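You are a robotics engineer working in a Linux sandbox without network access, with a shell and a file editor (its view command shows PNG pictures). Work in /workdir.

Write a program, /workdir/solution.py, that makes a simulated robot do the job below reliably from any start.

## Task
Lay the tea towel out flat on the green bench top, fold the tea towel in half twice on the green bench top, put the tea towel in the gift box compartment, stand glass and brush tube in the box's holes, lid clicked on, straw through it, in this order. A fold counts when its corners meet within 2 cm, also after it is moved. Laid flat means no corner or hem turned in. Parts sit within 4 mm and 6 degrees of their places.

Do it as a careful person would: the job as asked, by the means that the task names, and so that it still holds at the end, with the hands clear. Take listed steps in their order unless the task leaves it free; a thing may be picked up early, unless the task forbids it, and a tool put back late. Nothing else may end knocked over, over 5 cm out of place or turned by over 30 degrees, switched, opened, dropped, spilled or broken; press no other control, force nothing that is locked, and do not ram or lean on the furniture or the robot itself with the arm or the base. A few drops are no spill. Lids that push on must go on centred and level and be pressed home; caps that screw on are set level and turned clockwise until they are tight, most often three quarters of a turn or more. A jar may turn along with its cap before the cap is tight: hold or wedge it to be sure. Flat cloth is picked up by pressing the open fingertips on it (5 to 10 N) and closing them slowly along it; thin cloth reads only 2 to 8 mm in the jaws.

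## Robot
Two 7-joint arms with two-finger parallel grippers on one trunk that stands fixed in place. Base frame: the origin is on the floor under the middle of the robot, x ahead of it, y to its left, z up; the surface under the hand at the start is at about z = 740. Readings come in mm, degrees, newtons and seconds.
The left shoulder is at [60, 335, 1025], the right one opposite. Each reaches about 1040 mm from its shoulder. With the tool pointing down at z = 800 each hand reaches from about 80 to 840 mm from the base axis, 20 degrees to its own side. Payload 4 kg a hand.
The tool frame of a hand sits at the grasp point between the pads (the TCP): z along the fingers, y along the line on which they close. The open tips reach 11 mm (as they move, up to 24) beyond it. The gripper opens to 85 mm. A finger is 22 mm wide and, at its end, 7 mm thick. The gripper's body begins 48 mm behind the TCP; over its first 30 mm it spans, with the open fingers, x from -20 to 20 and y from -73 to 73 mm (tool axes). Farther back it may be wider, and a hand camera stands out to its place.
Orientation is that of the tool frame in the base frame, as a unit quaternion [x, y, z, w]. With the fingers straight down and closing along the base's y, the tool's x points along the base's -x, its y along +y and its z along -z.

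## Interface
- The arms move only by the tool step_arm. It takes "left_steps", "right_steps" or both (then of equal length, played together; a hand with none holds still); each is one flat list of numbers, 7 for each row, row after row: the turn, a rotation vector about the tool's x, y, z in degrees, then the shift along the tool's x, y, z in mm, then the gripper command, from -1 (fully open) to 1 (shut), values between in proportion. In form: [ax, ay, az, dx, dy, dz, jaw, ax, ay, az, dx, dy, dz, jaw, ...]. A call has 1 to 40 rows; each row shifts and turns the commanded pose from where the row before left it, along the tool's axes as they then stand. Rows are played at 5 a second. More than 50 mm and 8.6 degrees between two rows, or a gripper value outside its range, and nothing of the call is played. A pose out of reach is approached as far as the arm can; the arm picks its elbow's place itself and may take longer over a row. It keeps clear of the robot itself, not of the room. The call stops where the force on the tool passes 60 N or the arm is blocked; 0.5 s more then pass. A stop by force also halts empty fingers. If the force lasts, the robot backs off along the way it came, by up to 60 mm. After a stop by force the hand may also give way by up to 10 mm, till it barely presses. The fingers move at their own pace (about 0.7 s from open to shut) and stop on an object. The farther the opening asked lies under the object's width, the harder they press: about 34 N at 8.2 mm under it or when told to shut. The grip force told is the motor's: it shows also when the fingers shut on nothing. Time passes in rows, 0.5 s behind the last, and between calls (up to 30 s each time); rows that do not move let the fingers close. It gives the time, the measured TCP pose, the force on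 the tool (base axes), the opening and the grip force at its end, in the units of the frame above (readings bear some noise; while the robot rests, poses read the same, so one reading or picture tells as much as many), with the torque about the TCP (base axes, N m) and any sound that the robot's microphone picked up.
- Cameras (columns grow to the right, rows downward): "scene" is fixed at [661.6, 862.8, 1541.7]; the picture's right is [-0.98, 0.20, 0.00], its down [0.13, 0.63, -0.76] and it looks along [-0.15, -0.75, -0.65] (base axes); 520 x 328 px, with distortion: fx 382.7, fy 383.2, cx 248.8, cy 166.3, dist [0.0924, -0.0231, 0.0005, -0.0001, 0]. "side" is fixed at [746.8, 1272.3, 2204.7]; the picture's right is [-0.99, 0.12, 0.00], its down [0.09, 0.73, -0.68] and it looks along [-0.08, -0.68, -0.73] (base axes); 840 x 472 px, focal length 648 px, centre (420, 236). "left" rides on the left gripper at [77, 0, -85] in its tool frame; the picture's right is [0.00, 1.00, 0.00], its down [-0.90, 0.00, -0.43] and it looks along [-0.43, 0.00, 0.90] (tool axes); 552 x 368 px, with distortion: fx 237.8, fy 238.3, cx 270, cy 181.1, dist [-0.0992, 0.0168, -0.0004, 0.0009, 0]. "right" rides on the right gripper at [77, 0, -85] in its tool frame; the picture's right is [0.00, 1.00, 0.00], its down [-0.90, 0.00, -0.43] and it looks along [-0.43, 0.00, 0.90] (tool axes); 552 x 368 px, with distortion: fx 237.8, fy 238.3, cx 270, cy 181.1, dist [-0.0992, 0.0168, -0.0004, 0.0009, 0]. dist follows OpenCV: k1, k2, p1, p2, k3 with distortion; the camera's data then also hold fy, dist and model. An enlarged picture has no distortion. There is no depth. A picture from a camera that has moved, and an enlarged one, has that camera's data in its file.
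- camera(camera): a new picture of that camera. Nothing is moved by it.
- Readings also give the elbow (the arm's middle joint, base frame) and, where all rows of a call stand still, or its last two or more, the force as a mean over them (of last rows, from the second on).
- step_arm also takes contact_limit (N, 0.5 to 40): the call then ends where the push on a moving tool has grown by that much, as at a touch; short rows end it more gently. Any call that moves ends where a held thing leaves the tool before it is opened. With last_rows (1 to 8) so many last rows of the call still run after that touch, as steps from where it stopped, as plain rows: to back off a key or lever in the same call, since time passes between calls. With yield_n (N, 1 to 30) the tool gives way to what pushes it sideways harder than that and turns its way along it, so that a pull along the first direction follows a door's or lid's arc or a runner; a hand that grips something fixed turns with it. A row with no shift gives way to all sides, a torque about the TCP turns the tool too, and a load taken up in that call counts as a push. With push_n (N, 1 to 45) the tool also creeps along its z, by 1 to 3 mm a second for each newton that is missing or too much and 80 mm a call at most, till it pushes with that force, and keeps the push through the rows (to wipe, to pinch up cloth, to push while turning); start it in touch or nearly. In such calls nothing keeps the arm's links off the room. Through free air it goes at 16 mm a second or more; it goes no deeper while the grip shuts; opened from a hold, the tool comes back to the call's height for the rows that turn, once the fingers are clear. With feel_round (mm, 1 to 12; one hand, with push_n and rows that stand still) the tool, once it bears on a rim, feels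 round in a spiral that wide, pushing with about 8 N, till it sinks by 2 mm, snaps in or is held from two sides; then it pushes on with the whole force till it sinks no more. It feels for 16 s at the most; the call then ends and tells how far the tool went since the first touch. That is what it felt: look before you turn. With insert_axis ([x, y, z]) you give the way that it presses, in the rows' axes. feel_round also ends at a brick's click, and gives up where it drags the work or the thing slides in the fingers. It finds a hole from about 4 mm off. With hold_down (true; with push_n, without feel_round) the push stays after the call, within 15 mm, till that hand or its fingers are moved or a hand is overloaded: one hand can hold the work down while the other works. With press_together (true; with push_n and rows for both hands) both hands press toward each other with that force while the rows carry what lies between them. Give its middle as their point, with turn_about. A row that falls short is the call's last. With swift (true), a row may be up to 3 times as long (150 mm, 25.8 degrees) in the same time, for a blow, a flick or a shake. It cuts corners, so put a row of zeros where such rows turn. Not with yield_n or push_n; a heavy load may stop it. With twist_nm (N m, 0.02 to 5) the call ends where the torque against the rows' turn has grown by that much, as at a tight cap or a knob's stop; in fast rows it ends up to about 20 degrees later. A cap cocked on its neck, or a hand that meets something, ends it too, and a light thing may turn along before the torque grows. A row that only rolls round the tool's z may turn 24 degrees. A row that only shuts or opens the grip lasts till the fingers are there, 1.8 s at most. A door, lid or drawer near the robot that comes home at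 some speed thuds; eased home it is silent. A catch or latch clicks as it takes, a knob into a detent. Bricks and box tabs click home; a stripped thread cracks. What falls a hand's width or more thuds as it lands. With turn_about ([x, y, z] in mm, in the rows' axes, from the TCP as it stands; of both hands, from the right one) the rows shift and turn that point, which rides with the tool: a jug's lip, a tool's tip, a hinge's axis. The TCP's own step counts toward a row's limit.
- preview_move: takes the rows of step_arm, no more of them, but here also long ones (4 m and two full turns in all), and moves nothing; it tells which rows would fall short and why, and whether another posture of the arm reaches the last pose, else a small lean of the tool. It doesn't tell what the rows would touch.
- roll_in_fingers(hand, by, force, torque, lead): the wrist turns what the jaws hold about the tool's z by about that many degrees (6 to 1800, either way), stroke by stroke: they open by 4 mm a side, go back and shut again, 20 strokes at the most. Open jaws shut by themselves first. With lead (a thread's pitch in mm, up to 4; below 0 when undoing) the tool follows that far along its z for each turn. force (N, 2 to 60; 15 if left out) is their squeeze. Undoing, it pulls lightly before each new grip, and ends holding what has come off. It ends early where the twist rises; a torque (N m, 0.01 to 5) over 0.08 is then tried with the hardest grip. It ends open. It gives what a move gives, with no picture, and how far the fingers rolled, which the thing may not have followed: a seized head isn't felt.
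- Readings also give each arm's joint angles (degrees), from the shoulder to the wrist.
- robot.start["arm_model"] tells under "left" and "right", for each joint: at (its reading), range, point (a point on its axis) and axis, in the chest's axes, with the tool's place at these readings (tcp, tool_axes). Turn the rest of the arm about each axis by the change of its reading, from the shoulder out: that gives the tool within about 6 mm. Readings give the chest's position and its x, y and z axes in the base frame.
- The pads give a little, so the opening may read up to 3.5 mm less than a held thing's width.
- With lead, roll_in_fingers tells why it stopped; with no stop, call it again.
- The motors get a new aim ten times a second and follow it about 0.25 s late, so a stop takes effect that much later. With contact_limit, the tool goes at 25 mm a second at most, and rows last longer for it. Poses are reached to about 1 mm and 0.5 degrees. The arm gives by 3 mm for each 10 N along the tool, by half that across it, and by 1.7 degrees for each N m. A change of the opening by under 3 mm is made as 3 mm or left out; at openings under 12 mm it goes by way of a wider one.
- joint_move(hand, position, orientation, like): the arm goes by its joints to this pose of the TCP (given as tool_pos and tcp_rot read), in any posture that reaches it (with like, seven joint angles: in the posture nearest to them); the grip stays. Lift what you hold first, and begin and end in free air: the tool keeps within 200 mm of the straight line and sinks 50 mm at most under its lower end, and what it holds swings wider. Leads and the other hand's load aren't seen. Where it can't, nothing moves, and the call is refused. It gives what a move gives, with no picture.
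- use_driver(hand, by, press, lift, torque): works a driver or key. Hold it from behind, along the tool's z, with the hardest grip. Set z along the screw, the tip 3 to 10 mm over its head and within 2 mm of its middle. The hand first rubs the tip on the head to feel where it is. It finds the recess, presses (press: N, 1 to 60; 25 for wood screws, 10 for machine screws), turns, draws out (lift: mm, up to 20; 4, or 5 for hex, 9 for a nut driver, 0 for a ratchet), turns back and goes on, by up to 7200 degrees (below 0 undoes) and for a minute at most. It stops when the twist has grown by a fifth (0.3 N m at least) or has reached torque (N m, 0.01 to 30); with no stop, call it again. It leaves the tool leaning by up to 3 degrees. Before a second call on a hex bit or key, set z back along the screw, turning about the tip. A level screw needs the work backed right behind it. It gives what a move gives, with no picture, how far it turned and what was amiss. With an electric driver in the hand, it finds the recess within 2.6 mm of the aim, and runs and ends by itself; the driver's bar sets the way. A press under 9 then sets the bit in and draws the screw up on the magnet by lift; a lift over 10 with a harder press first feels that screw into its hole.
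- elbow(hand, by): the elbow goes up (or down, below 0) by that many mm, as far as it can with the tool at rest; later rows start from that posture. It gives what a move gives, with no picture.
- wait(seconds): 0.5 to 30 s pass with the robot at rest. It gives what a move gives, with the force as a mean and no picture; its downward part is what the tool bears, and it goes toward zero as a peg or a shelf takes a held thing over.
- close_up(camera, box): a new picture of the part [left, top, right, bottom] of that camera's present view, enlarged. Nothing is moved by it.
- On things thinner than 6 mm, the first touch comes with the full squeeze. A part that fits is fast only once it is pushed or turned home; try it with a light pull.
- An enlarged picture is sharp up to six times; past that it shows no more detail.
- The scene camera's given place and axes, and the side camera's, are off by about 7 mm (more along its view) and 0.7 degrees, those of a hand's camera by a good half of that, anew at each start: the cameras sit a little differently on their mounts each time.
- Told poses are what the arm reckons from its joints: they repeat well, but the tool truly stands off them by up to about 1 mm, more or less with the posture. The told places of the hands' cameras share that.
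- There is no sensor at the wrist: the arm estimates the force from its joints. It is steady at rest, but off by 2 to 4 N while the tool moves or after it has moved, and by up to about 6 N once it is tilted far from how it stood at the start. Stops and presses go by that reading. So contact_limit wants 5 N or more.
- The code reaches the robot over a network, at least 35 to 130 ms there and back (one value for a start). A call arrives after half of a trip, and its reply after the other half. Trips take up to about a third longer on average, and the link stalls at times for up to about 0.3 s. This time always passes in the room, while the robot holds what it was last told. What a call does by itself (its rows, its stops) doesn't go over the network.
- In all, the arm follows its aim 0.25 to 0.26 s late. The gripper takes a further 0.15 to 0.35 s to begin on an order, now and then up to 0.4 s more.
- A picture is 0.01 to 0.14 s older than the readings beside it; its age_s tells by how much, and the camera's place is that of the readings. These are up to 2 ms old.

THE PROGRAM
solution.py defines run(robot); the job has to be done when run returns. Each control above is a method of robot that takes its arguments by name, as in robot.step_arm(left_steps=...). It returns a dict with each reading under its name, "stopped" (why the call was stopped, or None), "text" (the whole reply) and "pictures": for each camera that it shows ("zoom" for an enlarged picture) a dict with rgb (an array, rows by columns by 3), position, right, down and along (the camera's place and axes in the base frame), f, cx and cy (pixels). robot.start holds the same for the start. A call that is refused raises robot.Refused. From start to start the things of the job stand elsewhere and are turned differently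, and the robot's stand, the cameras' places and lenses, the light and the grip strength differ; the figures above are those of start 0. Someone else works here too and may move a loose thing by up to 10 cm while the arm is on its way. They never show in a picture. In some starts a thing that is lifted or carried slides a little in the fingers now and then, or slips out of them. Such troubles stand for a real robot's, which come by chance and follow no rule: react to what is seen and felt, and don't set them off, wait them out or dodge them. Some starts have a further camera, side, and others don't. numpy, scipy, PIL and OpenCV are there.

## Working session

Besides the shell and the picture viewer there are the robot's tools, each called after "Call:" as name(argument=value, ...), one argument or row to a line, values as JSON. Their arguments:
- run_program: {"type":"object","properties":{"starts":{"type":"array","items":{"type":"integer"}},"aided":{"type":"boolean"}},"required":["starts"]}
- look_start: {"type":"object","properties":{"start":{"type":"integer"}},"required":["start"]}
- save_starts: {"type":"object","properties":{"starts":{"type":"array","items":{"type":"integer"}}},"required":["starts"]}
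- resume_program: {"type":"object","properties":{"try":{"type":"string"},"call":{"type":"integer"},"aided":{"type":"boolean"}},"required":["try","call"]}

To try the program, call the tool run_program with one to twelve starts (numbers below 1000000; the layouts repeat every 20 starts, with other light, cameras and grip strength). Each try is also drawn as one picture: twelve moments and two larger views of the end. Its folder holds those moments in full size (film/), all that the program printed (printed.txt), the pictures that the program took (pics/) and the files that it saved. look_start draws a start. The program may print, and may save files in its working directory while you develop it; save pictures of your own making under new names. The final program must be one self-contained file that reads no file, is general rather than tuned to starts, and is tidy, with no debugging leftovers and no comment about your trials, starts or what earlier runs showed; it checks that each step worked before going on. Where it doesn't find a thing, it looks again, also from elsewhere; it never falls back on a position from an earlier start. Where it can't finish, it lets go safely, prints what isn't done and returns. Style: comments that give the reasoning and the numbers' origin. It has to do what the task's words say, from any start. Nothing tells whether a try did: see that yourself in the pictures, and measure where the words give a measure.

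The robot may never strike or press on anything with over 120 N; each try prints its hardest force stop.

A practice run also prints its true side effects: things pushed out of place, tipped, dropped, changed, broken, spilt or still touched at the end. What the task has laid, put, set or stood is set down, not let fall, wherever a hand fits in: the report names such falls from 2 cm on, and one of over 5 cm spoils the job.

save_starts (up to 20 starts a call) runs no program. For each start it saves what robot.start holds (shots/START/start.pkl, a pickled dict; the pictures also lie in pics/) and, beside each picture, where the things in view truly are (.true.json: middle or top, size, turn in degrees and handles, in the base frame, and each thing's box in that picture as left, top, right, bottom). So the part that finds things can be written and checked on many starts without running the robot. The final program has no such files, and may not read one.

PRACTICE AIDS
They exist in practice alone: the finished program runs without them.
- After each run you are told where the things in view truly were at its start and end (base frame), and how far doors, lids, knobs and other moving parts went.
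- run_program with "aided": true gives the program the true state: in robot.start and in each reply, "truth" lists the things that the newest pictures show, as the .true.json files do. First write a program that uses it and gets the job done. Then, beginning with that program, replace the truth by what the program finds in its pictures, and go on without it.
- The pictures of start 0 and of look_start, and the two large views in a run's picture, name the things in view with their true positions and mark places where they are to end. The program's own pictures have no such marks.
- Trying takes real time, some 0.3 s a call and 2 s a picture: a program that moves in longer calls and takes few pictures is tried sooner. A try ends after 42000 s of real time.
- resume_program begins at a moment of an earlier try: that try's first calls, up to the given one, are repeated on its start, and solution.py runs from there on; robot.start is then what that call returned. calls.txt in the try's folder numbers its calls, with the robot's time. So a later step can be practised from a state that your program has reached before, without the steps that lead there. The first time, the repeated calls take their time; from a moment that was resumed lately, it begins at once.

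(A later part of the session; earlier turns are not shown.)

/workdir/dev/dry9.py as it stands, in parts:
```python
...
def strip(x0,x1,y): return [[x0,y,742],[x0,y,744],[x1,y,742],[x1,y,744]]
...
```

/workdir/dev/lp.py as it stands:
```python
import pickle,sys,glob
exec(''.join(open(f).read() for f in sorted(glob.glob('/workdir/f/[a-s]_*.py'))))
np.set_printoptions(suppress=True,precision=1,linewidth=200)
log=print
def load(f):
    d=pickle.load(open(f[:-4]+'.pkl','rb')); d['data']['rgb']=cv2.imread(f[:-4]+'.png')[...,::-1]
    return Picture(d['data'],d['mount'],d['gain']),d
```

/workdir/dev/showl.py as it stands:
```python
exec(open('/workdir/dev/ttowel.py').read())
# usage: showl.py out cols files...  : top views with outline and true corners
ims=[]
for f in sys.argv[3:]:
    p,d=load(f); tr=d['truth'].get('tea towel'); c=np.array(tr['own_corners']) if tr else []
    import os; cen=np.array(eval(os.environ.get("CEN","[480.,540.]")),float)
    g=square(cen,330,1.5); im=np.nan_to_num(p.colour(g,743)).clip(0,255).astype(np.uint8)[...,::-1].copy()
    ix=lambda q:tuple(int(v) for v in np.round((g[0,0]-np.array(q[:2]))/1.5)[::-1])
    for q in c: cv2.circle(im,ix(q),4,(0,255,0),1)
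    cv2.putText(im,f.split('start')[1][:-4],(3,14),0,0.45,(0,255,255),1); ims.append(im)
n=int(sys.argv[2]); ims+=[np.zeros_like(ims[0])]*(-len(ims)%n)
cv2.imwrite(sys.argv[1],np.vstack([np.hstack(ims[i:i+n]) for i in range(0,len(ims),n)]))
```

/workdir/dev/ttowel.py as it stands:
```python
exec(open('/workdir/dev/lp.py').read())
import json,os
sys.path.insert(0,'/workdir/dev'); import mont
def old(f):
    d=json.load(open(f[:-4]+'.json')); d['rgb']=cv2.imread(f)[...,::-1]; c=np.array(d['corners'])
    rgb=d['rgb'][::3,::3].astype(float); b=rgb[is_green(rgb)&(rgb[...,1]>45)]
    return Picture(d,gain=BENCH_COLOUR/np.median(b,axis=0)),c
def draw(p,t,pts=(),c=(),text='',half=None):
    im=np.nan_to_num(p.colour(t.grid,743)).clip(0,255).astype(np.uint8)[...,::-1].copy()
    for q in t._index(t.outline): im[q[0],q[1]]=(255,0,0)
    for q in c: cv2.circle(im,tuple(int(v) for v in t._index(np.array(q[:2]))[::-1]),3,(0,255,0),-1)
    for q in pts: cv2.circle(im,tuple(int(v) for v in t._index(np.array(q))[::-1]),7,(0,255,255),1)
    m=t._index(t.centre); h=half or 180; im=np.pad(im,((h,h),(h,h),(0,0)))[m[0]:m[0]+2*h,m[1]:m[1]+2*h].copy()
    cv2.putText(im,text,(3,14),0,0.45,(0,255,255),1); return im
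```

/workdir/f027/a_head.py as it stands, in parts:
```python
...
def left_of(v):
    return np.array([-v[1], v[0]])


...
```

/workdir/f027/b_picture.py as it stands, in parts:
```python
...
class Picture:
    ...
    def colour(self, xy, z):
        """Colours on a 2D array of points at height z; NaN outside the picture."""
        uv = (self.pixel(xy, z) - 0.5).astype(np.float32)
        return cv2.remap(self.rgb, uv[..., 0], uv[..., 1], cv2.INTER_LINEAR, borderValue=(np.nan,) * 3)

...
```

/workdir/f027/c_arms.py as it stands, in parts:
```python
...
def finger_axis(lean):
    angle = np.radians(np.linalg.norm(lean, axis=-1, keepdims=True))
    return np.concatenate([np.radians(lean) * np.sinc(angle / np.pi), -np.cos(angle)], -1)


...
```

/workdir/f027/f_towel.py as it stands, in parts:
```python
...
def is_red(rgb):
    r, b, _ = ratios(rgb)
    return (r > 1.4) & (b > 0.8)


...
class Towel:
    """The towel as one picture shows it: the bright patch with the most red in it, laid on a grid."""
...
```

```bash
cd /workdir; ls runs | tail -30; ls runs/027_start1
```

```text
024_start15
024_start2
024_start4
024_start6
025_start0
026_start1
027_start0
027_start1
027_start11
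027_start12
027_start14
027_start16
027_start2
027_start3
027_start4
027_start5
027_start7
027_start9
028_start300
028_start302
028_start303
028_start304
028_start305
028_start306
028_start307
028_start309
028_start310
028_start312
028_start314
028_start315
calls.txt
film
film.png
log.txt
pics
printed.txt
s01_survey.pkl
s01_survey.png
s02_insert.pkl
s02_insert.png
s03_survey.pkl
s03_survey.png
s04_calib.pkl
s04_calib.png
s05_calib.pkl
s05_calib.png
s06_calib.pkl
s06_calib.png
s07_calib.pkl
s07_calib.png
s08_calib.pkl
s08_calib.png
s09_calib.pkl
s09_calib.png
s10_edge.pkl
s10_edge.png
s11_state.pkl
s11_state.png
s12_tail.pkl
s12_tail.png
s13_diag.pkl
s13_diag.png
s14_state.pkl
s14_state.png
s15_state.pkl
s15_state.png
s16_fold1.pkl
s16_fold1.png
s17_end.pkl
s17_end.png
s18_end.pkl
s18_end.png
s19_end.pkl
s19_end.png
s20_far.pkl
s20_far.png
s21_f2over.pkl
s21_f2over.png
s22_fold2.pkl
s22_fold2.png
s23_f2corner.pkl
s23_f2corner.png
s24_end.pkl
s24_end.png
s25_end.pkl
s25_end.png
s26_clamped.pkl
s26_clamped.png
s27_survey.pkl
s27_survey.png
s28_insert.pkl
s28_insert.png
s29_survey.pkl
s29_survey.png
s30_hang.pkl
s30_hang.png
s31_laid.pkl
s31_laid.png
s32_box.pkl
s32_box.png
s33_boxcorner.pkl
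s33_boxcorner.png
s34_survey.pkl
s34_survey.png
s35_insert.pkl
s35_insert.png
s36_survey.pkl
s36_survey.png
s37_box.pkl
s37_box.png
s38_state.pkl
s38_state.png
s39_state.pkl
s39_state.png
s40_tail.pkl
s40_tail.png
s41_state.pkl
s41_state.png
s42_tail.pkl
s42_tail.png
s43_state.pkl
s43_state.png
s44_tail.pkl
s44_tail.png
s45_state.pkl
s45_state.png
s46_tail.pkl
s46_tail.png
s47_state.pkl
s47_state.png
s48_tail.pkl
s48_tail.png
s49_diag.pkl
s49_diag.png
s50_state.pkl
s50_state.png
s51_tail.pkl
s51_tail.png
s52_diag.pkl
s52_diag.png
s53_state.pkl
s53_state.png
s54_tail.pkl
s54_tail.png
s55_diag.pkl
s55_diag.png
s56_state.pkl
s56_state.png
s57_state.pkl
s57_state.png
s58_fold1.pkl
s58_fold1.png
s59_end.pkl
s59_end.png
s60_end.pkl
s60_end.png
s61_end.pkl
s61_end.png
s62_far.pkl
s62_far.png
s63_f2over.pkl
s63_f2over.png
s64_fold2.pkl
s64_fold2.png
s65_f2corner.pkl
s65_f2corner.png
s66_end.pkl
s66_end.png
s67_end.pkl
s67_end.png
s68_clamped.pkl
s68_clamped.png
s69_survey.pkl
s69_survey.png
s70_insert.pkl
s70_insert.png
s71_survey.pkl
s71_survey.png
s72_hang.pkl
s72_hang.png
s73_laid.pkl
s73_laid.png
s74_box.pkl
s74_box.png
s75_boxcorner.pkl
s75_boxcorner.png
solution.py
```

```bash
cd /workdir; cat > dev/parity.py <<'EOF'
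exec(open('/workdir/dev/lp.py').read())
good='0/s13,0/s47,1/s13,12/s13,11/s15,14/s15,16/s22,2/s19,3/s15,4/s15,9/s15,9/s49'.split(',')
bad='1/s49,1/s52,11/s43,11/s46,11/s49,11/s58,16/s17,2/s47,2/s50,4/s12,5/s16,5/s22'.split(',')
ims=[]
for f in sorted(glob.glob('runs/027_start*/s*_diag.png')):
    key=f.split('start')[1].split('_')[0]
    p,d=load(f); a=d['aim']['right']; held=(a[:3]+24*finger_axis(a[4:6]))[:2]
    cen=held+[100,230]
    t=Towel(p,cen,190)
    col=p.colour(t.grid,743); red=t.grid[t.cloth&is_red(col)]
    along=Y; u=(red-held)@along; v=(red-held)@-left_of(along)
    out=[]
    for lo,hi in((40,130),(60,160),(30,100),(80,200)):
        m=(v>lo)&(v<hi)&(u>120)&(u<400); out.append(round(u[m].mean()) if m.any() else None)
    print(key,'good' if key in good else 'bad' if key in bad else '?',out)
EOF
python3 dev/parity.py; CEN="[400.,470.]" python3 dev/showl.py /tmp/a.png 4 runs/027_start{0/s13,1/s13,12/s13,11/s15,1/s49,11/s43,2/s47,5/s16}_diag.png
```

```text
0/s13 good [224, 226, 217, 235]
0/s47 good [252, 260, 239, 237]
1/s13 good [221, 222, 207, 236]
1/s49 bad [279, 249, 306, 242]
1/s52 bad [279, 246, 307, 249]
1/s55 ? [229, 240, 229, 264]
11/s15 good [267, 272, 242, 249]
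11/s43 bad [309, 282, 333, 254]
11/s46 bad [297, 264, 325, 247]
11/s49 bad [291, 269, 313, 245]
11/s52 ? [297, 272, 324, 248]
11/s55 ? [279, 257, 306, 246]
11/s58 bad [310, 280, 335, 253]
11/s61 ? [290, 266, 315, 244]
12/s13 good [223, 225, 213, 234]
12/s41 ? [230, 238, 212, 240]
14/s15 good [244, 261, 223, 246]
14/s43 ? [223, 229, 207, 242]
16/s17 bad [294, 267, 316, 248]
16/s22 good [225, 228, 210, 243]
2/s19 good [225, 233, 204, 244]
2/s47 bad [287, 254, 312, 248]
2/s50 bad [233, 227, 260, 245]
2/s53 ? [231, 229, 253, 246]
3/s15 good [219, 236, 197, 242]
4/s12 bad [266, 241, 279, 209]
4/s15 good [235, 244, 219, 246]
4/s41 ? [228, 235, 207, 241]
5/s13 ? [256, 233, 264, 196]
5/s16 bad [290, 263, 317, 246]
5/s19 ? [292, 268, 320, 243]
5/s22 bad [276, 250, 307, 249]
5/s31 ? [242, 248, 265, 265]
7/s15 ? [282, 274, 257, 253]
7/s59 ? [238, 237, 254, 253]
9/s15 good [220, 221, 208, 240]
9/s49 good [226, 236, 214, 242]
```

View /tmp/a.png

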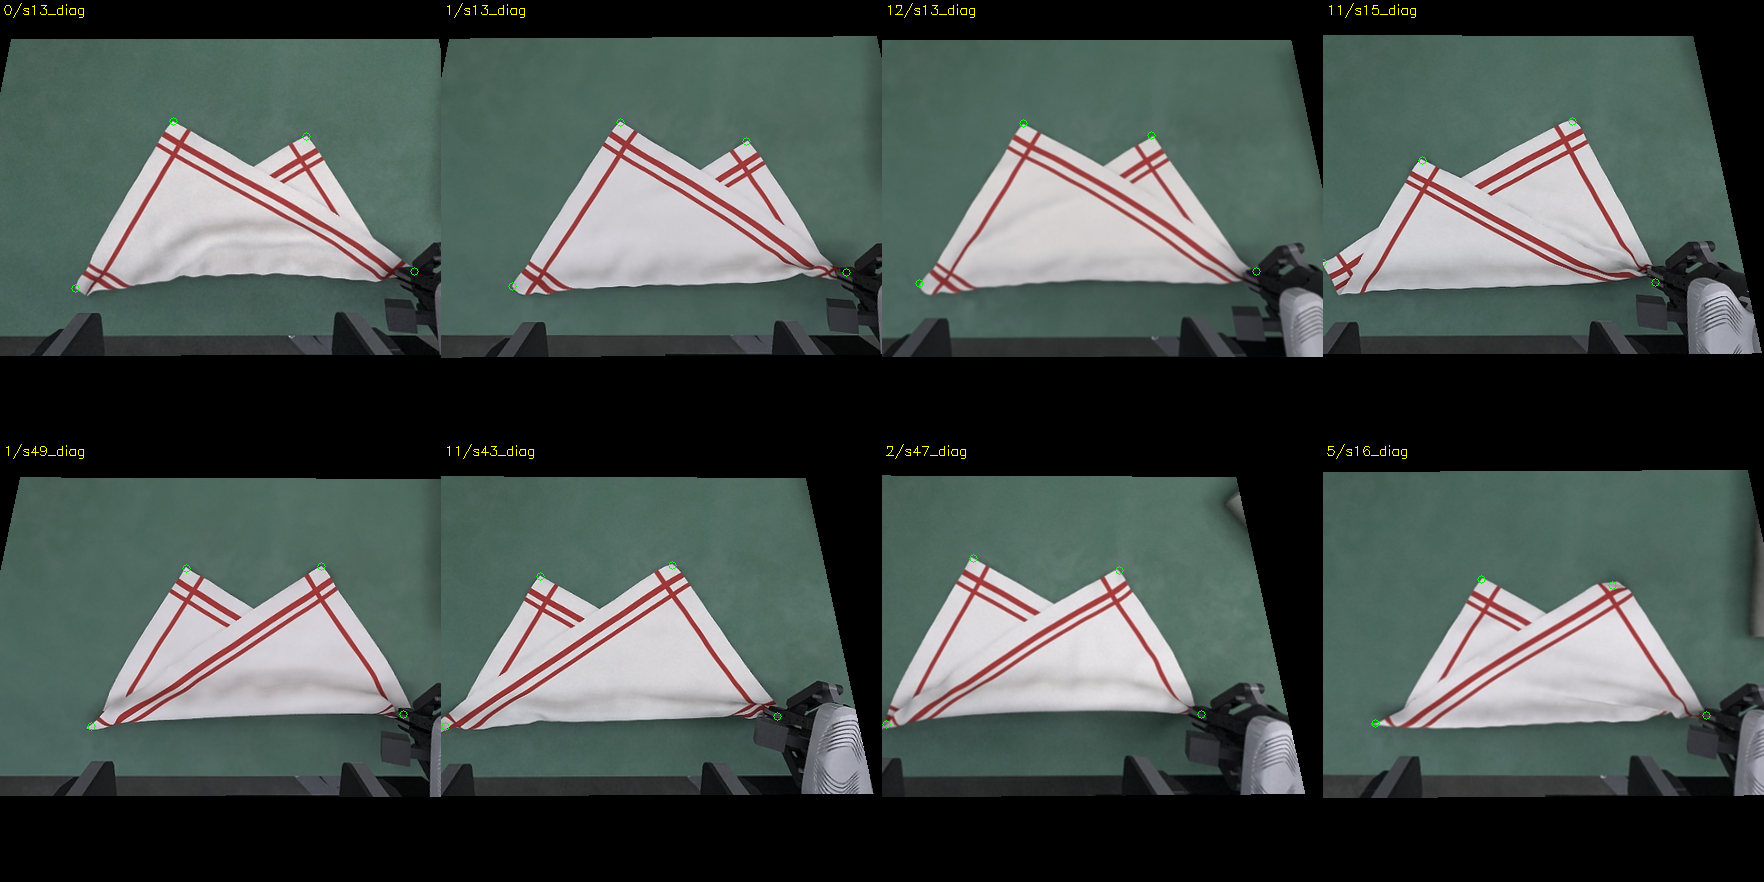

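```bash
cd /workdir; cat > dev/parity.py <<'EOF'
exec(open('/workdir/dev/lp.py').read())
good='0/s13,0/s47,1/s13,12/s13,11/s15,14/s15,16/s22,2/s19,3/s15,4/s15,9/s15,9/s49'.split(',')
bad='1/s49,1/s52,11/s43,11/s46,11/s49,11/s58,16/s17,2/s47,2/s50,4/s12,5/s16,5/s22'.split(',')
ims=[]
for f in sorted(glob.glob('runs/027_start*/s*_diag.png')):
    key=f.split('start')[1].split('_')[0]
    p,d=load(f); a=d['aim']['right']; held=(a[:3]+24*finger_axis(a[4:6]))[:2]
    cen=held+[100,230]
    t=Towel(p,cen,190)
    col=p.colour(t.grid,743); red=cv2.GaussianBlur((t.cloth&is_red(col)).astype(np.float32),(0,0),1.2)
    gx,gy=np.gradient(red); ang=np.degrees(np.arctan2(gy,gx)); w=np.hypot(gx,gy)
    s=(w*np.sin(np.radians(4*(ang-90)))).sum()/w.sum()
    print(key,'good' if key in good else 'bad' if key in bad else '?',round(float(s),2))
EOF
python3 dev/parity.py | sort -k3 -n; CEN="[400.,470.]" python3 dev/showl.py /tmp/a.png 4 runs/027_start{2/s50,2/s53,5/s13,5/s31,7/s15,7/s59,4/s12,1/s55}_diag.png
```

```text
5/s31 ? -0.59
4/s15 good -0.53
1/s55 ? -0.52
0/s13 good -0.47
9/s15 good -0.45
12/s13 good -0.44
1/s13 good -0.39
2/s19 good -0.36
4/s41 ? -0.35
14/s43 ? -0.34
12/s41 ? -0.33
9/s49 good -0.33
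14/s15 good -0.29
16/s22 good -0.29
7/s59 ? -0.27
3/s15 good -0.26
7/s15 ? -0.25
11/s15 good -0.13
0/s47 good 0.01
2/s50 bad 0.13
2/s53 ? 0.17
16/s17 bad 0.18
2/s47 bad 0.19
1/s49 bad 0.24
11/s49 bad 0.25
5/s13 ? 0.29
5/s16 bad 0.32
11/s43 bad 0.33
11/s55 ? 0.34
11/s58 bad 0.35
1/s52 bad 0.36
11/s61 ? 0.36
5/s19 ? 0.38
5/s22 bad 0.38
11/s46 bad 0.39
11/s52 ? 0.43
4/s12 bad 0.45
```

View /tmp/a.png

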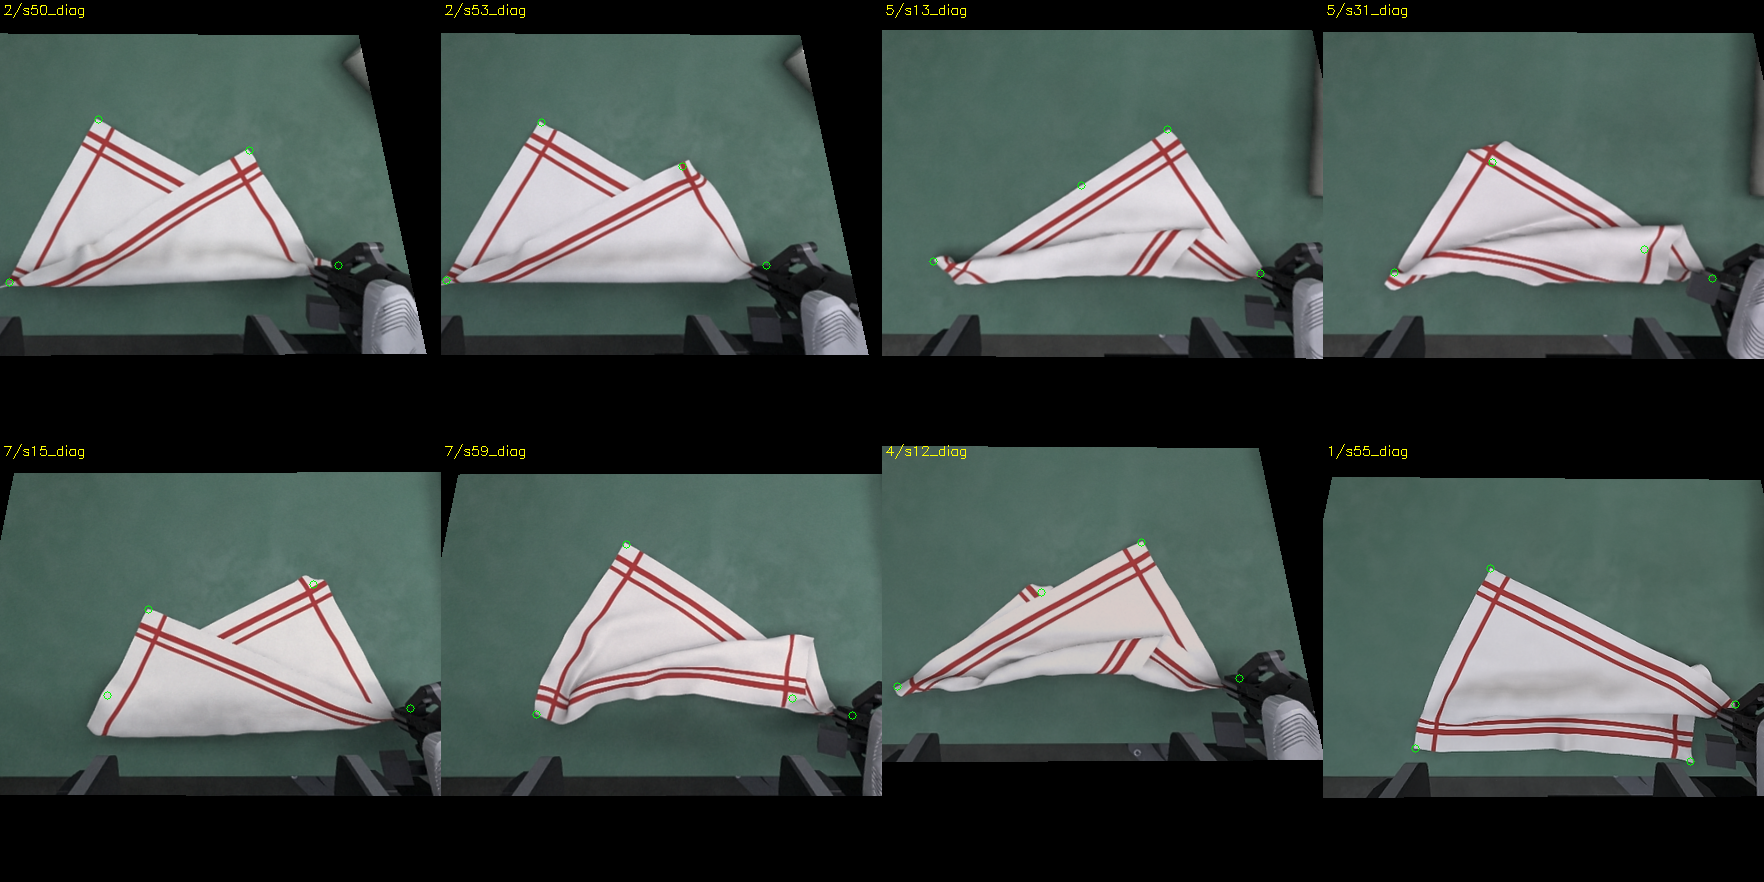

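```bash
cd /workdir; grep -H -E "^(FOLD1|FOLD2|BOX|STACK.*\] -3)" runs/027_start*/log.txt | sed 's/runs.027_start//; s/.log.txt//' | grep -v STACK | cut -c1-210; cat dev/showb.py
```

```text
0:FOLD1 15 446 155 [434, 149, 443, 149] patches [618, 546] [[0.0, -4.0, -2.0], [1.0, 4.0, 2.0]]
0:FOLD2 219 151 patch 573 ['max', 8, 'xy', 8, [[4, 0, 3], [1, 0, 1], [-1, -1, 6], [-4, 0, 4]]]
0:BOX ['max', 15, 'xy', 14, [[-4, -5, 9], [-1, -7, 11], [1, 7, 5], [5, 4, 7]]]
1:FOLD1 35 442 153 [432, 146, 441, 147] patches [607, 580] [[-1.0, -5.0, -1.0], [2.0, 4.0, 2.0]]
1:FOLD2 216 152 patch 618 ['max', 15, 'xy', 9, [[4, -2, 2], [2, -2, 1], [-2, 2, 15], [-4, 2, 7]]]
1:BOX ['max', 21, 'xy', 13, [[3, 5, 7], [1, 7, 5], [-2, -6, 21], [-1, -5, 11]]]
1:FOLD1 15 448 154 [444, 135, 438, 146] patches [760, 573] [[-9.0, 1.0, -9.0], [0.0, 0.0, 3.0]]
1:FOLD2 218 158 patch 0 ['max', 31, 'xy', 21, [[-3, 1, 6], [-12, 2, 23], [9, -1, 1], [7, -1, 3]]]
1:BOX ['max', 35, 'xy', 27, [[-2, -5, 12], [-4, -16, 27], [2, 11, 5], [4, 9, 9]]]
11:FOLD1 35 442 152 [437, 143, 438, 147] patches [504, 456] [[2.0, 7.0, 10.0], [3.0, -6.0, 0.0]]
11:FOLD2 217 153 patch 686 ['max', 10, 'xy', 10, [[-2, 0, 8], [-4, 2, 3], [6, 0, 2], [0, -2, 1]]]
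11:BOX ['max', 16, 'xy', 15, [[-4, 6, 7], [4, 5, 11], [-4, -5, 11], [4, -7, 12]]]
12:FOLD1 15 447 156 [432, 144, 444, 146] patches [663, 580] [[-1.0, -7.0, -3.0], [-1.0, 7.0, 2.0]]
12:FOLD2 220 153 patch 708 ['max', 17, 'xy', 16, [[8, 1, 3], [2, 3, 1], [-4, -2, 14], [-8, -1, 6]]]
12:BOX ['max', 15, 'xy', 15, [[-6, -4, 8], [2, -4, 16], [-2, 4, 5], [6, 4, 7]]]
12:FOLD1 35 449 155 [437, 146, 444, 147] patches [549, 526] [[0.0, -3.0, -3.0], [0.0, 3.0, 6.0]]
12:FOLD2 220 153 patch 735 ['max', 13, 'xy', 13, [[-6, 1, 12], [-5, 1, 6], [7, -1, 9], [3, 0, 6]]]
12:BOX ['max', 16, 'xy', 15, [[1, 8, 5], [3, 3, 7], [-5, -3, 7], [0, -7, 9]]]
14:FOLD1 15 444 155 [439, 144, 439, 149] patches [616, 549] [[-1.0, 4.0, 2.0], [4.0, -1.0, -3.0]]
14:FOLD2 217 151 patch 627 ['max', 9, 'xy', 9, [[5, 0, 3], [2, 1, 1], [-3, 0, 8], [-4, 0, 5]]]
14:BOX ['max', 15, 'xy', 14, [[-4, -6, 8], [0, -6, 11], [0, 8, 5], [4, 4, 7]]]
14:FOLD1 35 447 152 [438, 146, 446, 150] patches [501, 573] [[1.0, -2.0, -12.0], [3.0, 7.0, 3.0]]
14:FOLD2 219 152 patch 636 ['max', 12, 'xy', 11, [[-1, 3, 11], [-6, 1, 8], [5, -1, 9], [3, -2, 1]]]
14:BOX ['max', 26, 'xy', 21, [[-4, 10, 5], [2, 4, 8], [-4, -6, 11], [6, -8, 19]]]
16:FOLD1 15 444 157 [429, 146, 443, 149] patches [623, 596] [[-2.0, 2.0, -7.0], [0.0, 0.0, 2.0]]
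16:FOLD2 219 152 patch 720 ['max', 9, 'xy', 7, [[1, -4, 5], [-4, -1, 6], [2, 3, 1], [2, 3, 3]]]
16:BOX ['max', 13, 'xy', 10, [[0, -1, 9], [5, 4, 8], [-2, -3, 17], [-3, -1, 11]]]
2:FOLD1 35 447 154 [437, 146, 447, 149] patches [537, 531] [[-2.0, 0.0, -12.0], [11.0, 15.0, 16.0]]
2:FOLD2 217 150 patch 625 ['max', 17, 'xy', 16, [[-1, 1, 17], [-6, -8, 4], [5, 3, 2], [2, 4, 1]]]
2:BOX ['max', 10, 'xy', 9, [[2, -2, 13], [5, -1, 11], [-4, 2, 11], [-4, 0, 8]]]
4:FOLD1 15 446 155 [435, 146, 444, 147] patches [672, 596] [[-2.0, -3.0, -4.0], [2.0, 8.0, 2.0]]
4:FOLD2 217 151 patch 636 ['max', 16, 'xy', 12, [[5, 0, 9], [3, 4, 3], [-1, -1, 18], [-6, -4, 14]]]
4:BOX ['max', 12, 'xy', 12, [[-3, -4, 7], [1, -4, 9], [-3, 7, 5], [4, 2, 7]]]
7:FOLD1 35 443 156 [431, 146, 441, 147] patches [526, 526] [[0.0, -4.0, -2.0], [3.0, 9.0, 11.0]]
7:FOLD2 217 151 patch 627 ['max', 9, 'xy', 9, [[-2, 0, 5], [-4, 0, 4], [5, 0, 2], [1, 0, 1]]]
7:BOX ['max', 14, 'xy', 12, [[-2, 7, 6], [4, 4, 10], [-2, -5, 11], [1, -5, 12]]]
9:FOLD1 35 444 154 [429, 143, 441, 143] patches [614, 573] [[-2.0, -5.0, -1.0], [-2.0, 4.0, 1.0]]
9:FOLD2 219 152 patch 560 ['max', 14, 'xy', 13, [[5, -4, 2], [1, -1, 1], [-2, 1, 5], [-5, 5, 5]]]
9:BOX ['max', 23, 'xy', 20, [[-6, -10, 16], [3, -6, 17], [-2, 10, 5], [4, 6, 7]]]
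9:FOLD1 15 441 157 [426, 143, 438, 146] patches [472, 454] [[-2.0, -5.0, -2.0], [0.0, 1.0, 2.0]]
9:FOLD2 218 167 patch 0 ['max', 24, 'xy', 21, [[6, -8, 1], [6, -8, 3], [-6, 7, 7], [-6, 10, 13]]]
9:BOX ['max', 41, 'xy', 34, [[22, -3, 25], [-3, -16, 33], [-11, 7, 6], [-7, 13, 5]]]
exec(open('/workdir/dev/ttowel.py').read())
# usage: showb.py out cols half files : zoom on corner stack with all four true corners
ims=[]; half=float(sys.argv[3])
for f in sys.argv[4:]:
    p,d=load(f); t=d['truth'].get('tea towel')
    if not t: continue
    c=np.array(t['own_corners']); m=c[:,:2].mean(0); cen=np.array((t.get('centre') or t.get('top'))[:2]); w=unit(m-cen); z=c[:,2].min()+4
    st=half/150; g=square(0,half,st); g=m-w*half*0.4+g[...,:1]*w+g[...,1:]*left_of(w)
    im=np.nan_to_num(p.colour(g,z)).clip(0,255).astype(np.uint8)[...,::-1].copy()
    for i,k in enumerate(c):
        q=p.place(p.pixel(k[:2],k[2]),z); r=np.unravel_index(np.linalg.norm(g-q,axis=-1).argmin(),g.shape[:2])
        cv2.circle(im,(int(r[1]),int(r[0])),4,[(0,255,0),(255,0,0),(0,160,255),(255,0,255)][i],1)
    cv2.putText(im,f.split('start')[1][:-4]+' %d xy %d'%(max(length(a-b) for a in c for b in c),max(length((a-b)[:2]) for a in c for b in c)),(3,14),0,0.45,(0,0,255),1)
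    cv2.putText(im,'z '+str((c[:,2]-740).astype(int).tolist()),(3,290),0,0.45,(0,0,255),1); ims.append(im)
n=int(sys.argv[2]); ims+=[np.zeros_like(ims[0])]*(-len(ims)%n)
cv2.imwrite(sys.argv[1],np.vstack([np.hstack(ims[i:i+n]) for i in range(0,len(ims),n)]))
```

```bash
cd /workdir; grep -l -i "slipped" runs/*/log.txt | head -30; echo; grep -H -E "in hand|straw \[" runs/0{19,20,21,22,28}_start*/log.txt 2>/dev/null | sed 's/runs.//; s/.log.txt//' | awk '{print}' | python3 -c "
import sys,re
for l in sys.stdin:
    m=re.search(r'\[\((?:array\()?\[([^\]]*)\]\)?, ([\d.]+)',l)
    if m:
        v=[float(x) for x in m.group(1).split(',')]
        if max(map(abs,v))>2.5 or float(m.group(2))>2: print(l.strip()[:170])
"; tail -25 runs/028_start300/log.txt | cut -c1-250; ls -d runs/0{19,20,21,22,23}_* | tr '\n' ' '
```

```text
runs/022_start200/log.txt
runs/028_start300/log.txt

020_start11:  in hand [-1.4, 1.4, -1.9] w 55.7 [(array([-1.4,  1.4, -3.5]), 1)]
020_start11:  in hand [-0.3, 1.1, -0.4] w 55.7 [(array([-0.3,  0.4, -2.7]), 1)]
021_start122:CHECK the straw [-0.4, 0.3] 908.4 [([609.0, -68.0, 826.0], 0)]
028_start314:  in hand [0.3, -0.4, 1.6] w 56.0 [([2.6, -0.7, 0.0], 1)]
survey box [530.2, -72.4] -94.4 tray [297.5, -42.2] -88.9 true [[529.0, -76.0, -94.0]]
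calib left [-1.31, 2.2, -0.01, 0.08, 0.07, -1.83] 9 worst 0.4 [[3.1, 2.8], [-3.9, 2.0], [-0.3, 2.5]]
CAL True
survey box [524.1, -70.0] -95.8 tray [298.5, -34.0] -90.7 true [[529.0, -76.0, -94.0], [297.0, -46.0, -89.0]]
pick the glass [296.8, -26.8] [1.8, 0.7, 857.3] [[297.0, -28.0]]
  grip 55.9 33.8 [0.4, 0.1, 1.4] [17, 33, -34, 127, 1, 5, 44]
  STOP stopped in row 5 (left hand): the held thing left the tool; the commanded pose is now the measured one
set the glass [443.8, 78.4] moved [-1.0, -5.5] z 766.7 [-29, 29, -50, 117, -1, 31, 66]
LOST Traceback (most recent call last):
  File "solution.py", line 1455, in run
    stand_parts(arms, eyes)
    ~~~~~~~~~~~^^^^^^^^^^^^
  File "solution.py", line 1439, in stand_parts
    glass = stand(arms, eyes, GLASS_PART, tray, box.big)
  File "solution.py", line 1390, in stand
    place = set_in(arms, eyes, part, near)
  File "solution.py", line 1368, in set_in
    foot = foot_in_hand(arms, eyes, part)
  File "solution.py", line 1320, in foot_in_hand
    raise Failed(part.top.name + ' slipped out of the fingers')
<run_path>.Failed: the glass slipped out of the fingers

runs/019_start1 runs/019_start10 runs/019_start15 runs/019_start19 runs/019_start2 runs/019_start4 runs/019_start8 runs/019_start9 runs/020_start1 runs/020_start11 runs/020_start19 runs/021_start111 runs/021_start119 runs/021_start122 runs/021_start133 runs/022_start200 runs/022_start201 runs/022_start202 runs/022_start204 runs/022_start206 runs/022_start208 runs/022_start209 runs/022_start210 runs/022_start214 runs/022_start215 runs/022_start217 runs/022_start219 runs/023_start0 runs/023_start1 runs/023_start10 runs/023_start11 runs/023_start13 runs/023_start15 runs/023_start2 runs/023_start3 runs/023_start4 runs/023_start6 runs/023_start8 runs/023_start9 
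```

```bash
cd /workdir; cat runs/022_start200/log.txt | cut -c1-220 | tail -32; grep -c "grip" runs/0{19,20,21,22,28}_*/log.txt | awk -F: '{s+=$2} END {print s}'; grep -H "left the tool" runs/0{19,20,21,22,28}_*/log.txt | cut -c1-150
```

```text
     true [[478, 547, 762], [465, 467, 747], [316, 411, 777], [357, 493, 779]] open 0.17 top 810.0 sides [82, 161, 91, 133] diag 212 115
STATE 0.2 patches [0, 137, 0, 186] sides [61, 182, 186, 224] skew -89
  PINCH left OK [465.7, 535.2] yaw 221 W 58 lean [0.1, 0.1] F 5.2 w 1.4
LOOK 12 tail t 57.4 real 237 ['', 0.28, [499.0, 444.0], 49, 265, 173]
     true [[719, 763, 793], [560, 583, 741], [428, 330, 741], [536, 445, 741]] open 0.49 top 804.0 sides [245, 285, 157, 370] diag 524 140
LONG 509 [428.1, 330.0]
  PINCH right OK [439.9, 347.3] yaw -124 W 58 lean [6.5, 9.4] F 8.5 w 1.4
LOOK 13 diag t 77.6 real 401 ['whole', 0.6, [432.0, 452.0], 93, 503, 253]
     true [[304, 698, 741], [554, 553, 742], [320, 193, 760], [553, 368, 741]] open 0.6 top 760.0 sides [289, 429, 292, 413] diag 505 185
THIRD [553.5, 552.5] 414 [0.5, 0.5]
  PINCH left OK [523.5, 543.9] yaw 236 W 52 lean [-1.6, 1.1] F 7.1 w 2.5
style press
  STOP stopped in row 7 (right hand): the held thing left the tool; the commanded pose is now the measured one
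LOST Traceback (most recent call last):
  File "solution.py", line 1314, in run
    work.put_in_box(work.fold_again(work.fold_once(work.lay_flat())))
                                                   ~~~~~~~~~~~~~^^
  File "solution.py", line 970, in lay_flat
    self.open_up(towel)
    ~~~~~~~~~~~~^^^^^^^
  File "solution.py", line 924, in open_up
    self.lay(Line(arms), 1, LONG - 57)
    ~~~~~~~~^^^^^^^^^^^^^^^^^^^^^^^^^^
  File "solution.py", line 932, in lay
    line.go([[KEEP, KEEP, 130, KEEP, KEEP, 0], [edge + 70, y, 317, 90, span, 0], [edge - 35, y, 307, 90, span, 0],
    ~~~~~~~^^^^^^^^^^^^^^^^^^^^^^^^^^^^^^^^^^^^^^^^^^^^^^^^^^^^^^^^^^^^^^^^^^^^^^^^^^^^^^^^^^^^^^^^^^^^^^^^^^^^^^^
             [edge - 35, y, 217, 90, span, 0]], 38, rest=3)
             ^^^^^^^^^^^^^^^^^^^^^^^^^^^^^^^^^^^^^^^^^^^^^^
  File "solution.py", line 752, in go
    raise Failed('the towel slipped out of the fingers')
<run_path>.Failed: the towel slipped out of the fingers

70
runs/021_start122/log.txt:  STOP stopped in row 3 (left hand): the held thing left the tool; the commanded pose is now the measured one
runs/021_start133/log.txt:  STOP stopped in row 3 (left hand): the held thing left the tool; the commanded pose is now the measured one
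runs/022_start200/log.txt:  STOP stopped in row 7 (right hand): the held thing left the tool; the commanded pose is now the measured one
runs/022_start204/log.txt:  STOP stopped in row 10 (right hand): the held thing left the tool; the commanded pose is now the measured one
runs/022_start204/log.txt:  STOP stopped in row 11 (right hand): the held thing left the tool; the commanded pose is now the measured one
runs/022_start214/log.txt:  STOP stopped in row 10 (left hand): the held thing left the tool; the commanded pose is now the measured one
runs/022_start215/log.txt:  STOP stopped in row 10 (right hand): the held thing left the tool; the commanded pose is now the measured one
runs/022_start215/log.txt:  STOP stopped in row 10 (left hand): the held thing left the tool; the commanded pose is now the measured one
runs/022_start219/log.txt:  STOP stopped in row 10 (left hand): the held thing left the tool; the commanded pose is now the measured one
runs/028_start300/log.txt:  STOP stopped in row 5 (left hand): the held thing left the tool; the commanded pose is now the measured one
```

```bash
cd /workdir; for s in 122 133; do grep -B3 -A8 "left the tool" runs/021_start$s/log.txt | cut -c1-200; echo; done; grep -n "left the" -B2 -A3 runs/028_start300/calls.txt | cut -c1-260; ls runs/028_start300
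```

```text
  press 25 [1.7, -1.3, 865.2] [-1.8, 3.1, 24.5]
  press 35 [2.4, -1.9, 865.1] [-4.1, 4.7, 34.3]
  press 45 [3.0, -2.9, 865.1] [-5.7, 5.4, 44.8]
  STOP stopped in row 3 (left hand): the held thing left the tool; the commanded pose is now the measured one
CHECK lid [1.0, -1.1] 864.1 [848.0, 865.0]
pick the straw [300.7, -34.4] [-0.2, 0.3, 906.3] [[301.0, -35.0]]
  grip 8.0 35.2 [0.9, -2.2, -0.3] [6, 28, -49, 120, 9, 20, 36]
set the straw [608.4, -69.0] moved [0.5, -0.8] z 868.8 [0, 40, -45, 65, 10, 64, 41]
  straw [(array([0.4, 0.3, 0.1]), 0)]
  straw [(array([ 0.5, -0.8, -0.3]), 0)]
  lowered [609.0, -68.2, 749.3] to 745.0 [0.4, -1.2, 1.0]
CHECK the straw [-0.4, 0.3] 908.4 [([609.0, -68.0, 826.0], 0)]

  press 25 [1.3, -1.3, 865.0] [-3.8, 1.1, 24.4]
  press 35 [0.8, -3.7, 864.6] [-6.2, 0.8, 35.5]
  press 45 [1.2, -3.8, 864.6] [-8.3, 1.1, 44.9]
  STOP stopped in row 3 (left hand): the held thing left the tool; the commanded pose is now the measured one
CHECK lid [1.5, -0.3] 864.7 [848.0, 865.0]
pick the straw [314.5, -45.7] [-0.2, 0.6, 909.7] [[315.0, -45.0]]
  grip 7.5 38.7 [-1.0, -0.2, 0.9] [10, 28, -45, 119, 11, 19, 29]
set the straw [512.6, 180.4] moved [1.1, -0.7] z 864.7 [-45, 27, -58, 91, 0, 65, 72]
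  straw [(array([0.1, 1.4, 0.3]), 0)]
  straw [(array([-0.1,  1. , -0.7]), 0)]
  lowered [512.0, 181.3, 749.2] to 745.0 [-0.7, -2.0, 1.5]
LOST Traceback (most recent call last):

calls.txt
film
film.png
log.txt
pics
printed.txt
s01_survey.pkl
s01_survey.png
s02_insert.pkl
s02_insert.png
s03_survey.pkl
s03_survey.png
s04_calib.pkl
s04_calib.png
s05_calib.pkl
s05_calib.png
s06_calib.pkl
s06_calib.png
s07_survey.pkl
s07_survey.png
s08_insert.pkl
s08_insert.png
s09_survey.pkl
s09_survey.png
s10_down.pkl
s10_down.png
s11_over.pkl
s11_over.png
s12_place.pkl
s12_place.png
solution.py
```

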